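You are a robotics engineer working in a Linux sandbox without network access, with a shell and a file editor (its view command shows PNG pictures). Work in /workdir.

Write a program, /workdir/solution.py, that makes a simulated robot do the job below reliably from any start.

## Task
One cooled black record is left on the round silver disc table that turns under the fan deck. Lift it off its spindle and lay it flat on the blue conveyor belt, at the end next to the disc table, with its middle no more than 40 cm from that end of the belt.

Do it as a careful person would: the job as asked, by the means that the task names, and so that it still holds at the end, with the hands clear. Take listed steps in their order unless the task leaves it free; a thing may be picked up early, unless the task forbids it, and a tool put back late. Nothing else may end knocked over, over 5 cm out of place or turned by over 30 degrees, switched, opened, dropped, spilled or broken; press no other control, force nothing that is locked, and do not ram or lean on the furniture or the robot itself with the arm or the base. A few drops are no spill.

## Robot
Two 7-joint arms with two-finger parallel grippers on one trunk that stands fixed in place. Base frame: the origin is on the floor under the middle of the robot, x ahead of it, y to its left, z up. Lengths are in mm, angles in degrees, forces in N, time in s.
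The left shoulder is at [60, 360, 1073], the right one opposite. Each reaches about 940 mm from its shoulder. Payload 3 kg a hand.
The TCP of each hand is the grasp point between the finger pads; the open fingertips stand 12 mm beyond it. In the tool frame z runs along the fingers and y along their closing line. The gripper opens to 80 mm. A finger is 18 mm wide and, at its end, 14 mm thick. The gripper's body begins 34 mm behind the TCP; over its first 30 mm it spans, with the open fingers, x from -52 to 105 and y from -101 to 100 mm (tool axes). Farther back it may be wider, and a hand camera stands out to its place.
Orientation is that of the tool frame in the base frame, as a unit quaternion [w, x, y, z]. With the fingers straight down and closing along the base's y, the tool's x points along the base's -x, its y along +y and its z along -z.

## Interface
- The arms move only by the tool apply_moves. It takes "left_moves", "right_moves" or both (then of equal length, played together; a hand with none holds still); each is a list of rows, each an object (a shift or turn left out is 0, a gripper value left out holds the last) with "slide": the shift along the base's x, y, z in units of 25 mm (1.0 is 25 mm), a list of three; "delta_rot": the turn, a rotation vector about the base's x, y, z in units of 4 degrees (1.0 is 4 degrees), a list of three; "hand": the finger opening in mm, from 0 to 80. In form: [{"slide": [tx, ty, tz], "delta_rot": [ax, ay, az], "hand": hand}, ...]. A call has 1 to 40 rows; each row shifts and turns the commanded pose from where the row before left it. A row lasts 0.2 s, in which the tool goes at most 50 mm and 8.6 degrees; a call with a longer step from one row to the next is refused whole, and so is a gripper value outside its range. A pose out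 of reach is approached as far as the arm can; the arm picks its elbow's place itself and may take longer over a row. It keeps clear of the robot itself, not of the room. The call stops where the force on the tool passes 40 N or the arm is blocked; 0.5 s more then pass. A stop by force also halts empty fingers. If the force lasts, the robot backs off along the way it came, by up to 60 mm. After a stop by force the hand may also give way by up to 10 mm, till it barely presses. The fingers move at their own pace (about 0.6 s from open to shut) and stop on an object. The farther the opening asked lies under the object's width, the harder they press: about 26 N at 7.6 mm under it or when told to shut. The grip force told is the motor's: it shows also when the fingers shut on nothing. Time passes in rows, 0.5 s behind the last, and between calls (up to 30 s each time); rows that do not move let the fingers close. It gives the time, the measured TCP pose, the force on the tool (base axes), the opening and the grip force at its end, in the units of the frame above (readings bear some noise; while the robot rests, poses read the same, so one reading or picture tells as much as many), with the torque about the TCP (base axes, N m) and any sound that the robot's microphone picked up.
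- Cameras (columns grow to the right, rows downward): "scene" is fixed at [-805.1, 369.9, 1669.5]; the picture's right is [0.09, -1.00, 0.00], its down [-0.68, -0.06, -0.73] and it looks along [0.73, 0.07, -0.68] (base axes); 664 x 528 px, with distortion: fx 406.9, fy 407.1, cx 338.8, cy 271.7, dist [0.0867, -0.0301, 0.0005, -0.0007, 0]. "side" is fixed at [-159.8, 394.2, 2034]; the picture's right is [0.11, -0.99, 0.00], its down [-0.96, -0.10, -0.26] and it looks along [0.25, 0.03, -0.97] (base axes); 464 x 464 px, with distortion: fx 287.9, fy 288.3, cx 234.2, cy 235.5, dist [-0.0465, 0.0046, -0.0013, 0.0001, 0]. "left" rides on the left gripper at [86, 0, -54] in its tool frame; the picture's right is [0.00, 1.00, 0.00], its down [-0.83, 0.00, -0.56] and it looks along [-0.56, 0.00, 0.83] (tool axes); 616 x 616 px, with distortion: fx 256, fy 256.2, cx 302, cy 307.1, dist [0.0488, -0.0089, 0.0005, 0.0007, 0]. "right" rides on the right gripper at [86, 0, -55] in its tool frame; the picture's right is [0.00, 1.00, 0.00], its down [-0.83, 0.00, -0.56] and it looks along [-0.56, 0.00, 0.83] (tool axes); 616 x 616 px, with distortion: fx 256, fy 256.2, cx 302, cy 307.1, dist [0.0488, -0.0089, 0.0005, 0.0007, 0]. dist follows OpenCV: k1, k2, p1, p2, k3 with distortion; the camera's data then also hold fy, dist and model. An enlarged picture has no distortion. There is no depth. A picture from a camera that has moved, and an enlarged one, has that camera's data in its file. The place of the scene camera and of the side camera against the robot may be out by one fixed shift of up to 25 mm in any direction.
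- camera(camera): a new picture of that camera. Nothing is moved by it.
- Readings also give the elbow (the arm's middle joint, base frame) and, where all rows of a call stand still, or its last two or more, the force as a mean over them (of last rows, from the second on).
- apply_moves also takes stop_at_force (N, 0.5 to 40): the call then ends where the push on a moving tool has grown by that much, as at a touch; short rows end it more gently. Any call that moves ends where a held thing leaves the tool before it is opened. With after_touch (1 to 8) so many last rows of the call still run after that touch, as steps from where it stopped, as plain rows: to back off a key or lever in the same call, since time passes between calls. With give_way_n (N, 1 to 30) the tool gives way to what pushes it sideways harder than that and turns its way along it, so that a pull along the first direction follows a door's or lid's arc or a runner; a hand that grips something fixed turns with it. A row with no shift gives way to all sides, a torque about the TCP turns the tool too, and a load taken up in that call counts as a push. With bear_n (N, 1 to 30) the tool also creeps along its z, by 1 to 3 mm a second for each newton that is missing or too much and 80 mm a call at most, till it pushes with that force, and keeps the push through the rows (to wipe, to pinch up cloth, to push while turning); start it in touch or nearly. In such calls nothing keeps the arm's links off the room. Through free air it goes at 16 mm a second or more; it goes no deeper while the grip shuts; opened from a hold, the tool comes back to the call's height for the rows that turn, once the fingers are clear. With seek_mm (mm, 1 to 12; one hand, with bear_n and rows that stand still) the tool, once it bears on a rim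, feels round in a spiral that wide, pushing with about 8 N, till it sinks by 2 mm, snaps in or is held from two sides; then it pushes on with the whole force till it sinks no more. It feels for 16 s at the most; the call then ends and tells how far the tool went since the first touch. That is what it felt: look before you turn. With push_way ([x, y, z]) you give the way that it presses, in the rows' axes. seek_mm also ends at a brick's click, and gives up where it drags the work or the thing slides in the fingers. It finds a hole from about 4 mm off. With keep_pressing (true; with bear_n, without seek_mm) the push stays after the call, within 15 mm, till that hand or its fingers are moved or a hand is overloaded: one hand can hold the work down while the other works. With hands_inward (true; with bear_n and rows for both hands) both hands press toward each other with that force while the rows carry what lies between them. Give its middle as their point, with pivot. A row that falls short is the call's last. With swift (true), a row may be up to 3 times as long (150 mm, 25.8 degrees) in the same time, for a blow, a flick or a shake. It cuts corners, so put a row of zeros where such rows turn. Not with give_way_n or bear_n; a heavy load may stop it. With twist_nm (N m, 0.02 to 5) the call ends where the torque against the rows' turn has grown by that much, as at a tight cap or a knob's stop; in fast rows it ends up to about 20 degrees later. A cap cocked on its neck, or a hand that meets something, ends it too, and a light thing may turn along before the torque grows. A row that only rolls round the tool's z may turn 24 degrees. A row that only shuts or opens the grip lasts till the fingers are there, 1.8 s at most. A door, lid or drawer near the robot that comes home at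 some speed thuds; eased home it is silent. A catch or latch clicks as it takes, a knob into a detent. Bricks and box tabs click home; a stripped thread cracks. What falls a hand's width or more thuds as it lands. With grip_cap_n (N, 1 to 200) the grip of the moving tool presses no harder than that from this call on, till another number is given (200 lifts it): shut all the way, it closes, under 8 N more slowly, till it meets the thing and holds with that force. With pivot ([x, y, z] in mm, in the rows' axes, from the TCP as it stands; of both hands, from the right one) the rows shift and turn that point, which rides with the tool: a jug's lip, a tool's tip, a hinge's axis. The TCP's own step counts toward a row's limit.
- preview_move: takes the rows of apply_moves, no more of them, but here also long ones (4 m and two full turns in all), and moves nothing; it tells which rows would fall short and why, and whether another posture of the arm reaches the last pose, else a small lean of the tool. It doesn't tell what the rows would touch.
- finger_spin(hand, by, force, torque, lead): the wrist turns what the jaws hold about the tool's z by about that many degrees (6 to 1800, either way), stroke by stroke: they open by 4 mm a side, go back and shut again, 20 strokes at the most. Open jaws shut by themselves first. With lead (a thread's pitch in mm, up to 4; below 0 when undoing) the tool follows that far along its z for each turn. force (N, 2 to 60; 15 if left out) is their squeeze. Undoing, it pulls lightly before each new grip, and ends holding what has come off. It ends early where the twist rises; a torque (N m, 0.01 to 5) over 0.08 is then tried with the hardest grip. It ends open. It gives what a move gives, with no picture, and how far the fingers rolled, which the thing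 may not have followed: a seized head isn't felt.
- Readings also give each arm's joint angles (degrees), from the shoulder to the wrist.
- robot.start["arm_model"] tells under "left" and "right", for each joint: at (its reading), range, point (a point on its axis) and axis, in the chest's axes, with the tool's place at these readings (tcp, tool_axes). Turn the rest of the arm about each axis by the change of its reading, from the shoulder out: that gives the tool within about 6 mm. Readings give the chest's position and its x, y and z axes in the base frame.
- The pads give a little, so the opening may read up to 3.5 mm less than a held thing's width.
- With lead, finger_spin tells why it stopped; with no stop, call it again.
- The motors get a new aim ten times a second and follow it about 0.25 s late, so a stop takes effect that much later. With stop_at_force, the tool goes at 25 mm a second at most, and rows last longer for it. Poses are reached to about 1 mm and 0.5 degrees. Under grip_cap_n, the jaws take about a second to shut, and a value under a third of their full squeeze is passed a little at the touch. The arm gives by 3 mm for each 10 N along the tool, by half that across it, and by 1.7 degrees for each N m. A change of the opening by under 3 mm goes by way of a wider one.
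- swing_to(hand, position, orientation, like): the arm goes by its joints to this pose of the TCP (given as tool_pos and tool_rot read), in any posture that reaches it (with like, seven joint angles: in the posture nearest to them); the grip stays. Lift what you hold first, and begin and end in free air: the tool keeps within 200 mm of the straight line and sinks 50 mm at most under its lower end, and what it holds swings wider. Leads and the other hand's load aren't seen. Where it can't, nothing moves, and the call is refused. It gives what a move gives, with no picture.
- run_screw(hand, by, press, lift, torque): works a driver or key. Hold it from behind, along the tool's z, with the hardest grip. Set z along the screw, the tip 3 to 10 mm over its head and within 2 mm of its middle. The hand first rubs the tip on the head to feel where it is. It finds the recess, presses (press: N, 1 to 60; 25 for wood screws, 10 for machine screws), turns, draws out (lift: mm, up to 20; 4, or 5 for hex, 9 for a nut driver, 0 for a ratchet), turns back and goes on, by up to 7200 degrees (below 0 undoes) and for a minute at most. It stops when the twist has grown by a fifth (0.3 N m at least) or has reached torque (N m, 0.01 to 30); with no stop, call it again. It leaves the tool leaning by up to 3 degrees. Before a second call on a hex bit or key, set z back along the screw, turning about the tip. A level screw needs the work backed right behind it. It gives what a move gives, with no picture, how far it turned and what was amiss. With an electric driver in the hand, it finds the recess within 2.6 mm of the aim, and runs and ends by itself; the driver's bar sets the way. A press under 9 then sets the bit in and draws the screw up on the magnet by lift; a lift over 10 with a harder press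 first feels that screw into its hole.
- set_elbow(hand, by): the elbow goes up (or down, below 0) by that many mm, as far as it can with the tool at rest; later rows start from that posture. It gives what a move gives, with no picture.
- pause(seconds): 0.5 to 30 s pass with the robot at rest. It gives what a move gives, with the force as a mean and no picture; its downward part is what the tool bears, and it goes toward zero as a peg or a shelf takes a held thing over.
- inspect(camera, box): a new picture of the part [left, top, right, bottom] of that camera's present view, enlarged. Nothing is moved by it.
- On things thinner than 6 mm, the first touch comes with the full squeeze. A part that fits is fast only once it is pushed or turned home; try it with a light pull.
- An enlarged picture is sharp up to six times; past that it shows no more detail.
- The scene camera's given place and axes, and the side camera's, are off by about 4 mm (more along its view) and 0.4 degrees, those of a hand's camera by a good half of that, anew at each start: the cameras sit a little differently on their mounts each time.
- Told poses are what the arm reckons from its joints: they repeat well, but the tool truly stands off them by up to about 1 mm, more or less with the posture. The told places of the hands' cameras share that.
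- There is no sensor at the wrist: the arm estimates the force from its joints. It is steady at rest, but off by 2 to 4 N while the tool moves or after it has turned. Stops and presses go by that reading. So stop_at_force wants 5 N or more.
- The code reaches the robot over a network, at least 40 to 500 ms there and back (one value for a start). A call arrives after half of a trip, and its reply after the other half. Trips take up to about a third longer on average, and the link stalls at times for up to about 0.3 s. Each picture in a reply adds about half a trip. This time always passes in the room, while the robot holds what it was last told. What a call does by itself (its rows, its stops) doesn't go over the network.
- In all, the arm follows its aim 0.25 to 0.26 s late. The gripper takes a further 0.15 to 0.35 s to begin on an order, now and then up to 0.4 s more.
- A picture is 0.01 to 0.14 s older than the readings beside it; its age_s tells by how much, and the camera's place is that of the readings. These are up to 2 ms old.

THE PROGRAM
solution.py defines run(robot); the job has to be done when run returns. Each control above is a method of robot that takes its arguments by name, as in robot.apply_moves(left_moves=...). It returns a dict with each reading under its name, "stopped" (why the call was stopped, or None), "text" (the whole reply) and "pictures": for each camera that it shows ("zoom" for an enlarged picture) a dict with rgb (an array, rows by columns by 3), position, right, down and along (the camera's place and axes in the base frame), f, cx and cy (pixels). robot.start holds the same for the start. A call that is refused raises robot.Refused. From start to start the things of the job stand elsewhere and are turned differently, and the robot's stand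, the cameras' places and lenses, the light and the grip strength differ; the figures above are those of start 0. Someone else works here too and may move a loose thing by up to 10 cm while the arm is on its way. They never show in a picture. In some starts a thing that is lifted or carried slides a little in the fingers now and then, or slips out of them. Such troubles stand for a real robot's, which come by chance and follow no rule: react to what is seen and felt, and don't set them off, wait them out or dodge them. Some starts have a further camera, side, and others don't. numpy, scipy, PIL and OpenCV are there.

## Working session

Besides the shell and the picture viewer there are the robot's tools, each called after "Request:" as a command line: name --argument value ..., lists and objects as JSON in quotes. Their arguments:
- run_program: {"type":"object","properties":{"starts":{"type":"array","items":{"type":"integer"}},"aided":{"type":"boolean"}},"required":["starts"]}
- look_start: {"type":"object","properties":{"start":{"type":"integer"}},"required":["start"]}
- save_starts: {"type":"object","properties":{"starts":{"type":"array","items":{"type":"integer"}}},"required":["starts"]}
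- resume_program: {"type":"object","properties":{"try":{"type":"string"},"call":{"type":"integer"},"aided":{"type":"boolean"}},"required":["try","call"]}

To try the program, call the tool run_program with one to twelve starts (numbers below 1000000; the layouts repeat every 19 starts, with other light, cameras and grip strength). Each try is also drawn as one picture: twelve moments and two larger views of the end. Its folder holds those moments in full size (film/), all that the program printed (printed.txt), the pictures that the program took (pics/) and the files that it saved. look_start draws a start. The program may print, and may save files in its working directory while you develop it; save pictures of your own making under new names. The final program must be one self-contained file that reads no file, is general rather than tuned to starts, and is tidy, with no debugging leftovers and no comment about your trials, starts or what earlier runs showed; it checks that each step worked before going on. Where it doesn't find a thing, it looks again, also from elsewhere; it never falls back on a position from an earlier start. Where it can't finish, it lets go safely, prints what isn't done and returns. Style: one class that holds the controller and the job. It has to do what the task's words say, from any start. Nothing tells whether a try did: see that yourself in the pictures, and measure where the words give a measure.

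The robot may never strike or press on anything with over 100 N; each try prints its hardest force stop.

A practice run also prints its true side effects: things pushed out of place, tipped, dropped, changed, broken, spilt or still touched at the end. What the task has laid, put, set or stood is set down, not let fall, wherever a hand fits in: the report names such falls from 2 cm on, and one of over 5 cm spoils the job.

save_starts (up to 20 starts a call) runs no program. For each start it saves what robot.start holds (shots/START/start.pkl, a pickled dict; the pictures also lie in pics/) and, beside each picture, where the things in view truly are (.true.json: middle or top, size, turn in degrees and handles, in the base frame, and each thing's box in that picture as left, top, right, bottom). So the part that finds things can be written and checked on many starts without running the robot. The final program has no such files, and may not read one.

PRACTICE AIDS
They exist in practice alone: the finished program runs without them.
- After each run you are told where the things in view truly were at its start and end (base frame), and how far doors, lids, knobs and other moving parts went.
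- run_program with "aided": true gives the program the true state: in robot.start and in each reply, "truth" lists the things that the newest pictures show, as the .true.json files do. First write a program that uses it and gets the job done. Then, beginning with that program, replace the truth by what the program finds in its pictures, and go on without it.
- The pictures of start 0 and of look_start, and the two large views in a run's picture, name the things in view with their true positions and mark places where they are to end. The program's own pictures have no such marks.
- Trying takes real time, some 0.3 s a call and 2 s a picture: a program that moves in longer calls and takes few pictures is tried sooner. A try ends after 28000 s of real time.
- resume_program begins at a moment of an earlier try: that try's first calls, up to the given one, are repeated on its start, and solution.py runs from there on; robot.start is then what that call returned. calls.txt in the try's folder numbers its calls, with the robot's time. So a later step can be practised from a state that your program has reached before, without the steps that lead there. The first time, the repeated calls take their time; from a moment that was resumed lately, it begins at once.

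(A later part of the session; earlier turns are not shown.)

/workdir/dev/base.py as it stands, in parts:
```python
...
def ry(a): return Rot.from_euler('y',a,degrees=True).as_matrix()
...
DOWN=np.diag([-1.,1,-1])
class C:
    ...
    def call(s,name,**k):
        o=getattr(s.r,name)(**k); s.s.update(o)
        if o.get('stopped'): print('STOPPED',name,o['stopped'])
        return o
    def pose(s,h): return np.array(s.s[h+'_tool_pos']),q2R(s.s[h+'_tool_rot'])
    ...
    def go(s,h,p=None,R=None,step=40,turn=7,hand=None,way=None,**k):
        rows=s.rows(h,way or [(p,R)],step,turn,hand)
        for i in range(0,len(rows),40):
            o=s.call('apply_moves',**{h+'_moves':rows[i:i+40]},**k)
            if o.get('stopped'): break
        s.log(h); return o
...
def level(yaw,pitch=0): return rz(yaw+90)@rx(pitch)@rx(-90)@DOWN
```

```bash
cd /workdir; cat dev/base.py > solution.py; cat >> solution.py <<'E'
def dirv(a): return np.array([np.cos(np.radians(a)),np.sin(np.radians(a)),0])
UP=np.array([0,0,1.])
def run(robot):
    c=C(robot); r=c.rec
    out=[]
    c.log=lambda h: 0
    def tr(n):
        t=c.s['truth'][0]; p,R=c.pose('left'); out.append(f"{n}{c.s['time']}:{((np.array(t['centre'])-p)@R).round().astype(int).tolist()}t{t['tilt']}w{c.s['left_gripper_width']}".replace(' ',''))
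    def carry(way,**k):
        rows=c.rows('left',way,**k)
        for i in range(0,len(rows),4):
            o=c.call('apply_moves',left_moves=rows[i:i+4]); tr('')
            if o['stopped']: return False
        return True
    u,v=dirv(45),dirv(135); corner=c.belt-244*u-360*v
    p,R=c.pose('right')
    c.go('right',way=[([p[0],p[1],1150],None),([r[0]+20,r[1]+20,1150],ry(34)@DOWN)])
    p,R=c.pose('left')
    xs=max(r[0],400)
    c.go('left',way=[([p[0],p[1],900],None),([xs,r[1]+450,850],level(-90))])
    c.go('left',[xs,r[1]+350,660],hand=30)
    a=101; e=dirv(a)
    c.go('left',r+e*200,level(a-180)); tr('pre')
    c.go('left',r+e*142+2*UP,level(a-180),step=10,stop_at_force=8)
    c.go('left',hand=0); tr('shut')
    c.go('left',r+e*142+[0,0,25],step=4); tr('lift')
    yaw=30; lat=380
    tgt=corner+lat*v-18*u
    way=[(r+[-10,300+146,25],level(-90)),([xs,r[1]+410+146,660],level(-90)),([xs,r[1]+410+146,860],None)]
    p=np.array(way[-1][0]); sh=np.array([60,360,0])
    w0=p-210*dirv(-90)-sh; w1=tgt-210*dirv(yaw)-sh
    a0,a1=[np.degrees(np.arctan2(w[1],w[0])) for w in (w0,w1)]; r0,r1=[np.hypot(w[0],w[1]) for w in (w0,w1)]
    for t in np.linspace(0,1,5)[1:]:
        y=-90+(yaw+90)*t
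        way.append((sh+dirv(a0+(a1-a0)*t)*(r0+(r1-r0)*t)+210*dirv(y)+860*UP,level(y)))
    way.append((tgt+40*UP,None))
    carry(way,step=25,turn=4)
    print(c.s['left_grip_force'],' '.join(out))
E

```

```text
(no output)
```

Request:
run_program --starts '[0,7,8,9]' --aided true

```text
start 0: the program ran to its end; ended at 42 s after 25 calls; force stops 0; side effects: disc is still touched; picture: runs/011_start0/film.png
truly, at the start (base frame, mm): vinyl record middle [342.0, -129.0, 607.0], turned 45.0 degrees; conveyor infeed top [152.0, 1008.0, 520.0], turned 45.0 degrees; cooling fan middle [653.0, -214.0, 844.0], turned to 0.0 degrees (shut 0.0, open 360.0)
truly, at the end (base frame, mm): vinyl record middle [76.0, 907.0, 559.0], turned 154.0 degrees; conveyor infeed top [152.0, 1008.0, 520.0], turned 45.0 degrees; cooling fan middle [653.0, -214.0, 844.0], turned to 0.0 degrees (shut 0.0, open 360.0)
truly, parts that move: cooling fan turns from 0 (shut) to 360 (open) degrees: 0 at the start, 0 to 0 on the way, 0 at the end
26.4 pre9.9:[0,-1,201]t0w29.5 shut14.2:[0,1,142]t0w2.0 lift16.2:[0,2,142]t0w2.0 17.6:[0,1,142]t0w2.0 19.0:[0,1,143]t0w2.0 20.4:[0,1,142]t1w2.0 21.7:[0,1,143]t0w2.0 23.1:[0,1,142]t0w2.0 24.5:[0,1,142]t1w2.0 25.9:[0,1,143]t1w2.0 27.2:[0,1,142]t0w2.0 28.6:[0,1,143]t1w2.0 30.0:[0,1,143]t1w2.0 31.3:[0,1,142]t1w2.0 33.6:[0,1,143]t1w2.0 34.9:[0,1,143]t0w2.0 37.1:[0,1,143]t0w2.0 38.4:[0,1,142]t0w2.0 39.8:[1,1,142]t0w2.0 41.2:[1,1,142]t0w2.0 42.4:[1,1,142]t1w2.0

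start 7: the program ran to its end; ended at 44 s after 25 calls; force stops 0; side effects: disc is still touched; picture: runs/011_start7/film.png
truly, at the start (base frame, mm): vinyl record middle [307.0, -236.0, 607.0], turned 45.0 degrees; conveyor infeed top [117.0, 902.0, 520.0], turned 45.0 degrees; cooling fan middle [617.0, -320.0, 844.0], turned to 0.0 degrees (shut 0.0, open 360.0)
truly, at the end (base frame, mm): vinyl record middle [41.0, 802.0, 560.0], turned 154.0 degrees; conveyor infeed top [117.0, 902.0, 520.0], turned 45.0 degrees; cooling fan middle [617.0, -320.0, 844.0], turned to 0.0 degrees (shut 0.0, open 360.0)
truly, parts that move: cooling fan turns from 0 (shut) to 360 (open) degrees: 0 at the start, 0 to 0 on the way, 0 at the end; mesh gate turns from 0 (shut) to 110 (open) degrees: 0 at the start, 0 to 0 on the way, 0 at the end
23.8 pre11.9:[1,-1,199]t0w29.8 shut16.4:[0,1,142]t1w1.9 lift18.1:[0,1,142]t1w1.9 19.5:[0,2,143]t0w1.9 20.9:[-1,1,143]t0w1.9 22.3:[-1,1,142]t0w1.9 23.7:[0,1,142]t1w1.9 25.1:[0,2,143]t1w1.9 26.5:[0,2,142]t1w1.9 27.8:[0,1,142]t1w1.9 29.4:[0,1,142]t0w1.9 30.8:[-1,1,142]t0w1.9 32.3:[0,1,142]t0w1.9 33.6:[-1,2,143]t0w1.9 35.2:[0,1,143]t0w1.9 36.7:[-1,1,142]t0w1.9 38.1:[0,2,142]t0w1.9 39.5:[-1,1,142]t0w1.9 40.9:[0,1,143]t0w1.9 42.3:[0,2,142]t0w1.9 44.4:[0,0,142]t0w1.9

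start 8: the program ran to its end; ended at 43 s after 25 calls; force stops 0; side effects: disc is still touched; picture: runs/011_start8/film.png
truly, at the start (base frame, mm): vinyl record middle [378.0, -235.0, 607.0], turned 45.0 degrees; conveyor infeed top [187.0, 902.0, 520.0], turned 45.0 degrees; cooling fan middle [688.0, -320.0, 844.0], turned to 0.0 degrees (shut 0.0, open 360.0)
truly, at the end (base frame, mm): vinyl record middle [111.0, 802.0, 560.0], turned 154.0 degrees; conveyor infeed top [187.0, 902.0, 520.0], turned 45.0 degrees; cooling fan middle [688.0, -320.0, 844.0], turned to 0.0 degrees (shut 0.0, open 360.0)
truly, parts that move: cooling fan turns from 0 (shut) to 360 (open) degrees: 0 at the start, 0 to 0 on the way, 0 at the end
39.6 pre10.8:[0,0,199]t0w30.2 shut15.1:[1,0,142]t1w1.9 lift17.0:[1,0,142]t1w1.9 18.5:[1,0,143]t1w1.9 19.9:[2,1,142]t0w1.9 21.4:[1,0,142]t0w1.9 22.9:[2,1,142]t0w1.9 24.3:[2,0,142]t0w1.9 25.8:[2,0,142]t0w1.9 27.2:[2,0,142]t0w1.9 28.7:[2,0,142]t0w1.9 30.1:[2,1,143]t0w1.9 31.6:[2,0,142]t0w1.9 33.1:[1,1,142]t0w1.9 34.5:[1,1,142]t0w1.9 36.1:[2,0,143]t0w1.9 37.5:[1,0,142]t0w1.9 39.0:[1,0,143]t0w1.9 40.5:[1,0,143]t0w1.9 41.9:[0,0,142]t0w1.9 43.0:[1,0,143]t0w1.9

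start 9: the program ran to its end; ended at 42 s after 25 calls; force stops 0; side effects: disc is still touched; picture: runs/011_start9/film.png
truly, at the start (base frame, mm): vinyl record middle [307.0, -236.0, 607.0], turned 45.0 degrees; conveyor infeed top [117.0, 902.0, 520.0], turned 45.0 degrees; cooling fan middle [617.0, -320.0, 844.0], turned to 0.0 degrees (shut 0.0, open 360.0)
truly, at the end (base frame, mm): vinyl record middle [40.0, 800.0, 560.0], turned 154.0 degrees; conveyor infeed top [117.0, 902.0, 520.0], turned 45.0 degrees; cooling fan middle [617.0, -320.0, 844.0], turned to 0.0 degrees (shut 0.0, open 360.0)
truly, parts that move: cooling fan turns from 0 (shut) to 360 (open) degrees: 0 at the start, 0 to 0 on the way, 0 at the end; mesh gate turns from 0 (shut) to 110 (open) degrees: 0 at the start, 0 to 0 on the way, 0 at the end
30.0 pre11.2:[1,0,200]t0w30.4 shut15.3:[-1,1,141]t1w2.0 lift17.0:[-1,1,142]t1w2.0 18.4:[-1,1,142]t0w2.0 19.8:[0,1,142]t0w2.0 21.1:[0,1,142]t0w2.0 22.5:[0,1,142]t0w2.0 23.9:[-1,1,141]t0w2.0 25.3:[0,1,141]t0w2.0 26.7:[0,1,141]t0w2.0 28.1:[0,1,141]t0w2.0 29.4:[0,1,141]t0w2.0 30.8:[0,0,142]t0w2.0 32.2:[-1,1,141]t0w2.0 33.5:[-1,1,141]t0w2.0 34.9:[0,1,141]t0w2.0 36.4:[0,0,142]t0w2.0 37.8:[0,1,141]t0w2.0 39.1:[0,1,141]t0w2.0 40.5:[0,1,142]t0w2.0 41.9:[0,1,141]t0w2.0
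```

```bash
cd /workdir; sed -i 's/range(0,len(rows),4):/range(0,len(rows),25):/; s/rows\[i:i+4\]/rows[i:i+25]/' solution.py; sed -i "s/^    c.go('left',r+e\*142+2\*UP,level(a-180),step=10,stop_at_force=8)/    c.go('left',r+e*142+2*UP,level(a-180),step=10,stop_at_force=8)/" solution.py; grep -n "25\]" solution.py | head
```

```text
61:            o=c.call('apply_moves',left_moves=rows[i:i+25]); tr('')
75:    c.go('left',r+e*142+[0,0,25],step=4); tr('lift')
78:    way=[(r+[-10,300+146,25],level(-90)),([xs,r[1]+410+146,660],level(-90)),([xs,r[1]+410+146,860],None)]
```

Request:
run_program --starts '[0,7,8,9,10,12,13,14,15,16,17,18]' --aided true

```text
start 0: the program ran to its end; ended at 33 s after 10 calls; force stops 0; side effects: disc is still touched; picture: runs/012_start0/film.png
truly, at the start (base frame, mm): vinyl record middle [342.0, -129.0, 607.0], turned 45.0 degrees; conveyor infeed top [152.0, 1008.0, 520.0], turned 45.0 degrees; cooling fan middle [653.0, -214.0, 844.0], turned to 0.0 degrees (shut 0.0, open 360.0)
truly, at the end (base frame, mm): vinyl record middle [76.0, 906.0, 560.0], turned 154.0 degrees; conveyor infeed top [152.0, 1008.0, 520.0], turned 45.0 degrees; cooling fan middle [653.0, -214.0, 844.0], turned to 0.0 degrees (shut 0.0, open 360.0)
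truly, parts that move: cooling fan turns from 0 (shut) to 360 (open) degrees: 0 at the start, 0 to 0 on the way, 0 at the end
26.5 pre10.2:[-1,0,201]t0w29.5 shut14.5:[1,1,142]t0w2.0 lift16.2:[1,1,142]t1w2.0 22.0:[2,1,142]t0w2.0 27.6:[2,1,143]t0w2.0 32.5:[1,1,143]t0w2.0

start 7: the program ran to its end; ended at 34 s after 10 calls; force stops 0; side effects: disc is still touched; picture: runs/012_start7/film.png
truly, at the start (base frame, mm): vinyl record middle [307.0, -236.0, 607.0], turned 45.0 degrees; conveyor infeed top [117.0, 902.0, 520.0], turned 45.0 degrees; cooling fan middle [617.0, -320.0, 844.0], turned to 0.0 degrees (shut 0.0, open 360.0)
truly, at the end (base frame, mm): vinyl record middle [39.0, 802.0, 558.0], turned 155.0 degrees; conveyor infeed top [117.0, 902.0, 520.0], turned 45.0 degrees; cooling fan middle [617.0, -320.0, 844.0], turned to 0.0 degrees (shut 0.0, open 360.0)
truly, parts that move: cooling fan turns from 0 (shut) to 360 (open) degrees: 0 at the start, 0 to 0 on the way, 0 at the end
24.0 pre11.9:[1,-1,199]t0w29.8 shut16.4:[0,1,142]t1w1.9 lift18.1:[0,1,142]t1w1.9 23.7:[0,2,143]t0w1.9 29.3:[-1,1,142]t0w1.9 34.3:[-1,1,143]t1w1.9

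start 8: the program ran to its end; ended at 33 s after 10 calls; force stops 0; side effects: disc is still touched; picture: runs/012_start8/film.png
truly, at the start (base frame, mm): vinyl record middle [378.0, -235.0, 607.0], turned 45.0 degrees; conveyor infeed top [187.0, 902.0, 520.0], turned 45.0 degrees; cooling fan middle [688.0, -320.0, 844.0], turned to 0.0 degrees (shut 0.0, open 360.0)
truly, at the end (base frame, mm): vinyl record middle [110.0, 801.0, 559.0], turned 154.0 degrees; conveyor infeed top [187.0, 902.0, 520.0], turned 45.0 degrees; cooling fan middle [688.0, -320.0, 844.0], turned to 0.0 degrees (shut 0.0, open 360.0)
truly, parts that move: cooling fan turns from 0 (shut) to 360 (open) degrees: 0 at the start, 0 to 0 on the way, 0 at the end
39.1 pre11.0:[-1,0,200]t0w30.2 shut15.2:[1,0,142]t1w1.9 lift17.1:[2,0,142]t1w1.9 22.8:[1,1,142]t0w1.9 28.4:[2,0,143]t0w1.9 33.1:[1,-1,143]t0w1.9

start 9: the program ran to its end; ended at 34 s after 10 calls; force stops 0; side effects: disc is still touched; picture: runs/012_start9/film.png
truly, at the start (base frame, mm): vinyl record middle [307.0, -236.0, 607.0], turned 45.0 degrees; conveyor infeed top [117.0, 902.0, 520.0], turned 45.0 degrees; cooling fan middle [617.0, -320.0, 844.0], turned to 0.0 degrees (shut 0.0, open 360.0)
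truly, at the end (base frame, mm): vinyl record middle [42.0, 801.0, 559.0], turned 154.0 degrees; conveyor infeed top [117.0, 902.0, 520.0], turned 45.0 degrees; cooling fan middle [617.0, -320.0, 844.0], turned to 0.0 degrees (shut 0.0, open 360.0)
truly, parts that move: cooling fan turns from 0 (shut) to 360 (open) degrees: 0 at the start, 0 to 0 on the way, 0 at the end
30.1 pre10.9:[-1,0,199]t0w30.4 shut14.9:[0,0,142]t1w2.0 lift16.7:[0,1,142]t1w2.0 22.2:[1,1,141]t0w2.0 28.6:[1,2,141]t1w2.0 33.5:[1,0,142]t0w2.0

start 10: the program ran to its end; ended at 34 s after 10 calls; force stops 0; side effects: disc is still touched; picture: runs/012_start10/film.png
truly, at the start (base frame, mm): vinyl record middle [307.0, -236.0, 607.0], turned 45.0 degrees; conveyor infeed top [117.0, 902.0, 520.0], turned 45.0 degrees; cooling fan middle [617.0, -320.0, 844.0], turned to 0.0 degrees (shut 0.0, open 360.0)
truly, at the end (base frame, mm): vinyl record middle [39.0, 802.0, 558.0], turned 154.0 degrees; conveyor infeed top [117.0, 902.0, 520.0], turned 45.0 degrees; cooling fan middle [617.0, -320.0, 844.0], turned to 0.0 degrees (shut 0.0, open 360.0)
truly, parts that move: cooling fan turns from 0 (shut) to 360 (open) degrees: 0 at the start, 0 to 0 on the way, 0 at the end
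40.7 pre11.6:[0,-1,201]t0w30.4 shut15.7:[0,1,141]t1w1.8 lift17.4:[-1,1,141]t1w1.8 23.2:[0,1,141]t0w1.8 28.8:[0,1,142]t0w1.8 33.8:[-1,2,141]t0w1.8

start 12: the program ran to its end; ended at 33 s after 10 calls; force stops 0; side effects: disc is still touched; picture: runs/012_start12/film.png
truly, at the start (base frame, mm): vinyl record middle [378.0, -235.0, 607.0], turned 45.0 degrees; conveyor infeed top [187.0, 902.0, 520.0], turned 45.0 degrees; cooling fan middle [688.0, -320.0, 844.0], turned to 0.0 degrees (shut 0.0, open 360.0)
truly, at the end (base frame, mm): vinyl record middle [111.0, 800.0, 559.0], turned 154.0 degrees; conveyor infeed top [187.0, 902.0, 520.0], turned 45.0 degrees; cooling fan middle [688.0, -320.0, 844.0], turned to 0.0 degrees (shut 0.0, open 360.0)
truly, parts that move: cooling fan turns from 0 (shut) to 360 (open) degrees: 0 at the start, 0 to 0 on the way, 0 at the end
35.2 pre11.4:[0,0,199]t0w29.6 shut15.5:[0,0,142]t1w1.9 lift17.3:[0,1,143]t1w1.9 23.0:[0,1,143]t0w1.9 28.6:[0,1,143]t0w1.9 33.2:[0,1,142]t0w1.9

start 13: the program ran to its end; ended at 33 s after 10 calls; force stops 0; side effects: disc is still touched; picture: runs/012_start13/film.png
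truly, at the start (base frame, mm): vinyl record middle [519.0, -165.0, 607.0], turned 45.0 degrees; conveyor infeed top [329.0, 972.0, 520.0], turned 45.0 degrees; cooling fan middle [829.0, -250.0, 844.0], turned to 0.0 degrees (shut 0.0, open 360.0)
truly, at the end (base frame, mm): vinyl record middle [253.0, 874.0, 558.0], turned 154.0 degrees; conveyor infeed top [329.0, 972.0, 520.0], turned 45.0 degrees; cooling fan middle [829.0, -250.0, 844.0], turned to 0.0 degrees (shut 0.0, open 360.0)
truly, parts that move: cooling fan turns from 0 (shut) to 360 (open) degrees: 0 at the start, 0 to 0 on the way, 0 at the end
19.6 pre10.7:[0,0,200]t0w29.8 shut15.0:[0,1,143]t1w1.9 lift16.8:[0,2,143]t2w1.9 22.5:[-2,2,143]t0w1.9 28.2:[-2,2,143]t0w1.9 33.0:[-1,2,142]t0w1.9

start 14: the program ran to its end; ended at 34 s after 10 calls; force stops 0; side effects: disc is still touched; picture: runs/012_start14/film.png
truly, at the start (base frame, mm): vinyl record middle [307.0, -165.0, 607.0], turned 45.0 degrees; conveyor infeed top [117.0, 972.0, 520.0], turned 45.0 degrees; cooling fan middle [617.0, -250.0, 844.0], turned to 0.0 degrees (shut 0.0, open 360.0)
truly, at the end (base frame, mm): vinyl record middle [42.0, 870.0, 558.0], turned 154.0 degrees; conveyor infeed top [117.0, 972.0, 520.0], turned 45.0 degrees; cooling fan middle [617.0, -250.0, 844.0], turned to 0.0 degrees (shut 0.0, open 360.0)
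truly, parts that move: cooling fan turns from 0 (shut) to 360 (open) degrees: 0 at the start, 0 to 0 on the way, 0 at the end
20.5 pre11.8:[-2,1,200]t0w29.6 shut16.0:[0,-1,142]t0w1.9 lift17.8:[0,1,142]t1w1.9 23.4:[1,1,142]t0w1.9 29.1:[1,1,142]t0w1.9 34.3:[1,2,142]t1w2.0

start 15: the program ran to its end; ended at 33 s after 10 calls; force stops 0; side effects: disc is still touched; picture: runs/012_start15/film.png
truly, at the start (base frame, mm): vinyl record middle [378.0, -235.0, 607.0], turned 45.0 degrees; conveyor infeed top [187.0, 902.0, 520.0], turned 45.0 degrees; cooling fan middle [688.0, -320.0, 844.0], turned to 0.0 degrees (shut 0.0, open 360.0)
truly, at the end (base frame, mm): vinyl record middle [110.0, 802.0, 557.0], turned 154.0 degrees; conveyor infeed top [187.0, 902.0, 520.0], turned 45.0 degrees; cooling fan middle [688.0, -320.0, 844.0], turned to 0.0 degrees (shut 0.0, open 360.0)
truly, parts that move: cooling fan turns from 0 (shut) to 360 (open) degrees: 0 at the start, 0 to 0 on the way, 0 at the end
25.0 pre11.1:[0,0,201]t0w29.9 shut15.2:[0,1,142]t0w1.9 lift17.0:[0,1,142]t1w1.9 22.7:[1,2,142]t0w1.9 28.3:[1,2,142]t1w1.9 32.9:[1,2,142]t1w1.9

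start 16: the program ran to its end; ended at 33 s after 10 calls; force stops 0; side effects: disc is still touched; picture: runs/012_start16/film.png
truly, at the start (base frame, mm): vinyl record middle [519.0, -165.0, 607.0], turned 45.0 degrees; conveyor infeed top [329.0, 972.0, 520.0], turned 45.0 degrees; cooling fan middle [829.0, -250.0, 844.0], turned to 0.0 degrees (shut 0.0, open 360.0)
truly, at the end (base frame, mm): vinyl record middle [252.0, 871.0, 558.0], turned 154.0 degrees; conveyor infeed top [329.0, 972.0, 520.0], turned 45.0 degrees; cooling fan middle [829.0, -250.0, 844.0], turned to 0.0 degrees (shut 0.0, open 360.0)
truly, parts that move: cooling fan turns from 0 (shut) to 360 (open) degrees: 0 at the start, 0 to 0 on the way, 0 at the end
20.6 pre10.3:[1,-1,200]t0w29.9 shut14.8:[1,2,142]t1w2.0 lift16.6:[1,1,142]t1w2.0 22.3:[1,1,141]t0w2.0 28.0:[0,2,141]t0w2.0 32.7:[1,2,142]t0w2.0

start 17: the program ran to its end; ended at 37 s after 10 calls; force stops 0; side effects: disc is still touched; picture: runs/012_start17/film.png
truly, at the start (base frame, mm): vinyl record middle [378.0, -235.0, 607.0], turned 45.0 degrees; conveyor infeed top [187.0, 902.0, 520.0], turned 45.0 degrees; cooling fan middle [688.0, -320.0, 844.0], turned to 0.0 degrees (shut 0.0, open 360.0)
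truly, at the end (base frame, mm): vinyl record middle [112.0, 803.0, 559.0], turned 154.0 degrees; conveyor infeed top [187.0, 902.0, 520.0], turned 45.0 degrees; cooling fan middle [688.0, -320.0, 844.0], turned to 0.0 degrees (shut 0.0, open 360.0)
truly, parts that move: cooling fan turns from 0 (shut) to 360 (open) degrees: 0 at the start, 0 to 0 on the way, 0 at the end
27.6 pre12.4:[1,1,200]t0w30.0 shut17.1:[-1,1,142]t0w1.9 lift19.2:[0,2,143]t1w1.9 25.2:[-1,2,143]t0w1.9 31.4:[-1,2,143]t0w1.9 36.2:[0,2,143]t0w1.9

start 18: the program ran to its end; ended at 34 s after 10 calls; force stops 0; side effects: disc is still touched; picture: runs/012_start18/film.png
truly, at the start (base frame, mm): vinyl record middle [378.0, -165.0, 607.0], turned 45.0 degrees; conveyor infeed top [188.0, 972.0, 520.0], turned 45.0 degrees; cooling fan middle [688.0, -250.0, 844.0], turned to 0.0 degrees (shut 0.0, open 360.0)
truly, at the end (base frame, mm): vinyl record middle [111.0, 871.0, 560.0], turned 154.0 degrees; conveyor infeed top [188.0, 972.0, 520.0], turned 45.0 degrees; cooling fan middle [688.0, -250.0, 844.0], turned to 0.0 degrees (shut 0.0, open 360.0)
truly, parts that move: cooling fan turns from 0 (shut) to 360 (open) degrees: 0 at the start, 0 to 0 on the way, 0 at the end
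21.4 pre11.2:[1,-1,200]t0w30.0 shut15.7:[0,0,143]t1w1.9 lift17.7:[1,1,143]t1w1.9 23.5:[0,1,143]t0w1.9 29.3:[1,1,142]t0w1.9 34.1:[0,1,142]t0w1.9
```

Request:
run_program --starts '[101,102,103,104,105,106,107,108,109,110,111,112]' --aided true

```text
start 101: the program ran to its end; ended at 34 s after 10 calls; force stops 0; side effects: disc is still touched; picture: runs/013_start101/film.png
truly, at the start (base frame, mm): vinyl record middle [378.0, -235.0, 607.0], turned 45.0 degrees; conveyor infeed top [187.0, 902.0, 520.0], turned 45.0 degrees; cooling fan middle [688.0, -320.0, 844.0], turned to 0.0 degrees (shut 0.0, open 360.0)
truly, at the end (base frame, mm): vinyl record middle [112.0, 801.0, 559.0], turned 154.0 degrees; conveyor infeed top [187.0, 902.0, 520.0], turned 45.0 degrees; cooling fan middle [688.0, -320.0, 844.0], turned to 0.0 degrees (shut 0.0, open 360.0)
truly, parts that move: cooling fan turns from 0 (shut) to 360 (open) degrees: 0 at the start, 0 to 0 on the way, 0 at the end
26.2 pre11.2:[-1,0,200]t0w30.4 shut15.7:[1,0,142]t1w2.0 lift17.6:[1,1,142]t1w2.0 23.2:[1,1,142]t0w2.0 28.9:[1,1,142]t0w2.0 33.6:[1,1,143]t0w2.0

start 102: the program ran to its end; ended at 35 s after 10 calls; force stops 0; side effects: disc is still touched; picture: runs/013_start102/film.png
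truly, at the start (base frame, mm): vinyl record middle [307.0, -236.0, 607.0], turned 45.0 degrees; conveyor infeed top [117.0, 902.0, 520.0], turned 45.0 degrees; cooling fan middle [617.0, -320.0, 844.0], turned to 0.0 degrees (shut 0.0, open 360.0)
truly, at the end (base frame, mm): vinyl record middle [40.0, 801.0, 560.0], turned 154.0 degrees; conveyor infeed top [117.0, 902.0, 520.0], turned 45.0 degrees; cooling fan middle [617.0, -320.0, 844.0], turned to 0.0 degrees (shut 0.0, open 360.0)
truly, parts that move: cooling fan turns from 0 (shut) to 360 (open) degrees: 0 at the start, 0 to 0 on the way, 0 at the end
27.0 pre11.4:[1,-2,200]t0w29.6 shut15.9:[0,1,141]t1w1.8 lift17.9:[1,1,142]t1w1.8 23.7:[1,0,141]t0w1.8 29.4:[0,0,142]t0w1.8 34.6:[0,1,141]t0w1.8

start 103: the program ran to its end; ended at 35 s after 10 calls; force stops 0; side effects: disc is still touched; picture: runs/013_start103/film.png
truly, at the start (base frame, mm): vinyl record middle [378.0, -235.0, 607.0], turned 45.0 degrees; conveyor infeed top [187.0, 902.0, 520.0], turned 45.0 degrees; cooling fan middle [688.0, -320.0, 844.0], turned to 0.0 degrees (shut 0.0, open 360.0)
truly, at the end (base frame, mm): vinyl record middle [112.0, 800.0, 559.0], turned 153.0 degrees; conveyor infeed top [187.0, 902.0, 520.0], turned 45.0 degrees; cooling fan middle [688.0, -320.0, 844.0], turned to 0.0 degrees (shut 0.0, open 360.0)
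truly, parts that move: cooling fan turns from 0 (shut) to 360 (open) degrees: 0 at the start, 0 to 0 on the way, 0 at the end
37.9 pre11.3:[0,1,200]t0w30.3 shut15.9:[0,2,142]t0w1.9 lift17.9:[1,2,143]t1w1.9 23.7:[0,1,142]t1w1.9 30.3:[1,1,142]t1w1.9 35.1:[1,2,142]t1w1.9

start 104: the program ran to its end; ended at 36 s after 10 calls; force stops 0; side effects: disc is still touched; picture: runs/013_start104/film.png
truly, at the start (base frame, mm): vinyl record middle [307.0, -236.0, 607.0], turned 45.0 degrees; conveyor infeed top [117.0, 902.0, 520.0], turned 45.0 degrees; cooling fan middle [617.0, -320.0, 844.0], turned to 0.0 degrees (shut 0.0, open 360.0)
truly, at the end (base frame, mm): vinyl record middle [40.0, 799.0, 559.0], turned 154.0 degrees; conveyor infeed top [117.0, 902.0, 520.0], turned 45.0 degrees; cooling fan middle [617.0, -320.0, 844.0], turned to 0.0 degrees (shut 0.0, open 360.0)
truly, parts that move: cooling fan turns from 0 (shut) to 360 (open) degrees: 0 at the start, 0 to 0 on the way, 0 at the end
27.4 pre11.7:[1,0,200]t0w29.6 shut16.3:[0,0,142]t1w2.0 lift18.3:[0,1,142]t1w2.0 24.2:[1,1,141]t0w2.0 30.2:[1,1,142]t0w2.0 35.6:[0,1,142]t0w2.0

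start 105: the program ran to its end; ended at 36 s after 10 calls; force stops 0; side effects: disc is still touched; picture: runs/013_start105/film.png
truly, at the start (base frame, mm): vinyl record middle [307.0, -236.0, 607.0], turned 45.0 degrees; conveyor infeed top [117.0, 902.0, 520.0], turned 45.0 degrees; cooling fan middle [617.0, -320.0, 844.0], turned to 0.0 degrees (shut 0.0, open 360.0)
truly, at the end (base frame, mm): vinyl record middle [39.0, 802.0, 558.0], turned 155.0 degrees; conveyor infeed top [117.0, 902.0, 520.0], turned 45.0 degrees; cooling fan middle [617.0, -320.0, 844.0], turned to 0.0 degrees (shut 0.0, open 360.0)
truly, parts that move: cooling fan turns from 0 (shut) to 360 (open) degrees: 0 at the start, 0 to 0 on the way, 0 at the end
24.9 pre13.1:[0,0,200]t0w30.0 shut17.6:[-1,1,141]t1w1.9 lift19.5:[-1,1,142]t1w1.9 25.3:[0,1,142]t0w1.9 31.0:[0,1,141]t1w1.9 36.2:[0,0,141]t1w1.9

start 106: the program ran to its end; ended at 33 s after 10 calls; force stops 0; side effects: disc is still touched; picture: runs/013_start106/film.png
truly, at the start (base frame, mm): vinyl record middle [307.0, -236.0, 607.0], turned 45.0 degrees; conveyor infeed top [117.0, 902.0, 520.0], turned 45.0 degrees; cooling fan middle [617.0, -320.0, 844.0], turned to 0.0 degrees (shut 0.0, open 360.0)
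truly, at the end (base frame, mm): vinyl record middle [39.0, 803.0, 559.0], turned 154.0 degrees; conveyor infeed top [117.0, 902.0, 520.0], turned 45.0 degrees; cooling fan middle [617.0, -320.0, 844.0], turned to 0.0 degrees (shut 0.0, open 360.0)
truly, parts that move: cooling fan turns from 0 (shut) to 360 (open) degrees: 0 at the start, 0 to 0 on the way, 0 at the end
31.4 pre10.8:[-1,0,199]t0w30.4 shut15.0:[-1,1,142]t0w1.8 lift16.9:[0,1,142]t1w1.8 22.5:[-2,1,142]t0w1.8 28.2:[-2,1,143]t0w1.8 33.2:[-1,0,142]t0w1.8

start 107: the program ran to its end; ended at 32 s after 10 calls; force stops 0; side effects: disc is still touched; picture: runs/013_start107/film.png
truly, at the start (base frame, mm): vinyl record middle [378.0, -235.0, 607.0], turned 45.0 degrees; conveyor infeed top [187.0, 902.0, 520.0], turned 45.0 degrees; cooling fan middle [688.0, -320.0, 844.0], turned to 0.0 degrees (shut 0.0, open 360.0)
truly, at the end (base frame, mm): vinyl record middle [110.0, 802.0, 559.0], turned 154.0 degrees; conveyor infeed top [187.0, 902.0, 520.0], turned 45.0 degrees; cooling fan middle [688.0, -320.0, 844.0], turned to 0.0 degrees (shut 0.0, open 360.0)
truly, parts that move: cooling fan turns from 0 (shut) to 360 (open) degrees: 0 at the start, 0 to 0 on the way, 0 at the end
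36.8 pre11.0:[1,-2,200]t0w30.2 shut15.0:[0,1,142]t1w1.8 lift16.8:[1,1,142]t0w1.8 22.4:[1,1,142]t0w1.8 27.9:[1,1,142]t0w1.8 32.5:[0,1,142]t0w1.8

start 108: the program ran to its end; ended at 35 s after 10 calls; force stops 0; side effects: disc is still touched; picture: runs/013_start108/film.png
truly, at the start (base frame, mm): vinyl record middle [519.0, -165.0, 607.0], turned 45.0 degrees; conveyor infeed top [329.0, 972.0, 520.0], turned 45.0 degrees; cooling fan middle [829.0, -250.0, 844.0], turned to 0.0 degrees (shut 0.0, open 360.0)
truly, at the end (base frame, mm): vinyl record middle [255.0, 871.0, 559.0], turned 154.0 degrees; conveyor infeed top [329.0, 972.0, 520.0], turned 45.0 degrees; cooling fan middle [829.0, -250.0, 844.0], turned to 0.0 degrees (shut 0.0, open 360.0)
truly, parts that move: cooling fan turns from 0 (shut) to 360 (open) degrees: 0 at the start, 0 to 0 on the way, 0 at the end
30.7 pre12.1:[-1,1,200]t0w29.6 shut16.5:[1,1,142]t1w2.0 lift18.4:[1,1,141]t1w2.0 24.1:[2,1,141]t0w2.0 29.8:[1,1,142]t0w2.0 34.6:[1,1,142]t0w2.0

start 109: the program ran to its end; ended at 33 s after 10 calls; force stops 0; side effects: disc is still touched; picture: runs/013_start109/film.png
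truly, at the start (base frame, mm): vinyl record middle [307.0, -165.0, 607.0], turned 45.0 degrees; conveyor infeed top [117.0, 972.0, 520.0], turned 45.0 degrees; cooling fan middle [617.0, -250.0, 844.0], turned to 0.0 degrees (shut 0.0, open 360.0)
truly, at the end (base frame, mm): vinyl record middle [41.0, 871.0, 559.0], turned 154.0 degrees; conveyor infeed top [117.0, 972.0, 520.0], turned 45.0 degrees; cooling fan middle [617.0, -250.0, 844.0], turned to 0.0 degrees (shut 0.0, open 360.0)
truly, parts that move: cooling fan turns from 0 (shut) to 360 (open) degrees: 0 at the start, 0 to 0 on the way, 0 at the end
31.9 pre10.8:[1,-1,199]t0w30.1 shut14.8:[0,0,143]t1w1.9 lift16.6:[0,0,142]t0w1.9 22.2:[0,0,143]t0w1.9 27.7:[0,1,142]t1w1.9 32.9:[0,1,142]t1w1.9

start 110: the program ran to its end; ended at 34 s after 10 calls; force stops 0; side effects: disc is still touched; picture: runs/013_start110/film.png
truly, at the start (base frame, mm): vinyl record middle [378.0, -235.0, 607.0], turned 45.0 degrees; conveyor infeed top [187.0, 902.0, 520.0], turned 45.0 degrees; cooling fan middle [688.0, -320.0, 844.0], turned to 0.0 degrees (shut 0.0, open 360.0)
truly, at the end (base frame, mm): vinyl record middle [112.0, 799.0, 559.0], turned 153.0 degrees; conveyor infeed top [187.0, 902.0, 520.0], turned 45.0 degrees; cooling fan middle [688.0, -320.0, 844.0], turned to 0.0 degrees (shut 0.0, open 360.0)
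truly, parts that move: cooling fan turns from 0 (shut) to 360 (open) degrees: 0 at the start, 0 to 0 on the way, 0 at the end
34.1 pre10.8:[2,-1,200]t0w30.6 shut14.9:[0,0,142]t1w1.9 lift16.7:[1,0,143]t0w1.9 22.4:[1,0,142]t0w1.9 28.7:[1,1,142]t1w1.9 34.0:[2,0,142]t1w1.9

start 111: the program ran to its end; ended at 34 s after 10 calls; force stops 0; side effects: disc is still touched; picture: runs/013_start111/film.png
truly, at the start (base frame, mm): vinyl record middle [519.0, -165.0, 607.0], turned 45.0 degrees; conveyor infeed top [329.0, 972.0, 520.0], turned 45.0 degrees; cooling fan middle [829.0, -250.0, 844.0], turned to 0.0 degrees (shut 0.0, open 360.0)
truly, at the end (base frame, mm): vinyl record middle [253.0, 871.0, 559.0], turned 154.0 degrees; conveyor infeed top [329.0, 972.0, 520.0], turned 45.0 degrees; cooling fan middle [829.0, -250.0, 844.0], turned to 0.0 degrees (shut 0.0, open 360.0)
truly, parts that move: cooling fan turns from 0 (shut) to 360 (open) degrees: 0 at the start, 0 to 0 on the way, 0 at the end
30.3 pre11.1:[1,-1,200]t0w29.6 shut15.6:[0,0,142]t1w1.9 lift17.6:[0,1,142]t1w1.9 23.3:[0,1,142]t0w1.9 29.1:[0,1,142]t0w1.9 33.9:[-1,1,142]t0w1.9

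start 112: the program ran to its end; ended at 34 s after 10 calls; force stops 0; side effects: disc is still touched; picture: runs/013_start112/film.png
truly, at the start (base frame, mm): vinyl record middle [378.0, -235.0, 607.0], turned 45.0 degrees; conveyor infeed top [187.0, 902.0, 520.0], turned 45.0 degrees
truly, at the end (base frame, mm): vinyl record middle [110.0, 802.0, 559.0], turned 154.0 degrees; conveyor infeed top [187.0, 902.0, 520.0], turned 45.0 degrees; cooling fan middle [688.0, -320.0, 844.0], turned to 0.0 degrees (shut 0.0, open 360.0)
truly, parts that move: cooling fan turns from 0 (shut) to 360 (open) degrees: 0 at the start, 0 to 0 on the way, 0 at the end
41.1 pre11.5:[0,0,200]t0w29.6 shut15.9:[0,1,142]t0w1.7 lift17.8:[1,1,142]t1w1.7 23.6:[-1,1,142]t0w1.7 29.3:[0,1,143]t0w1.7 34.2:[0,1,142]t1w1.7
```

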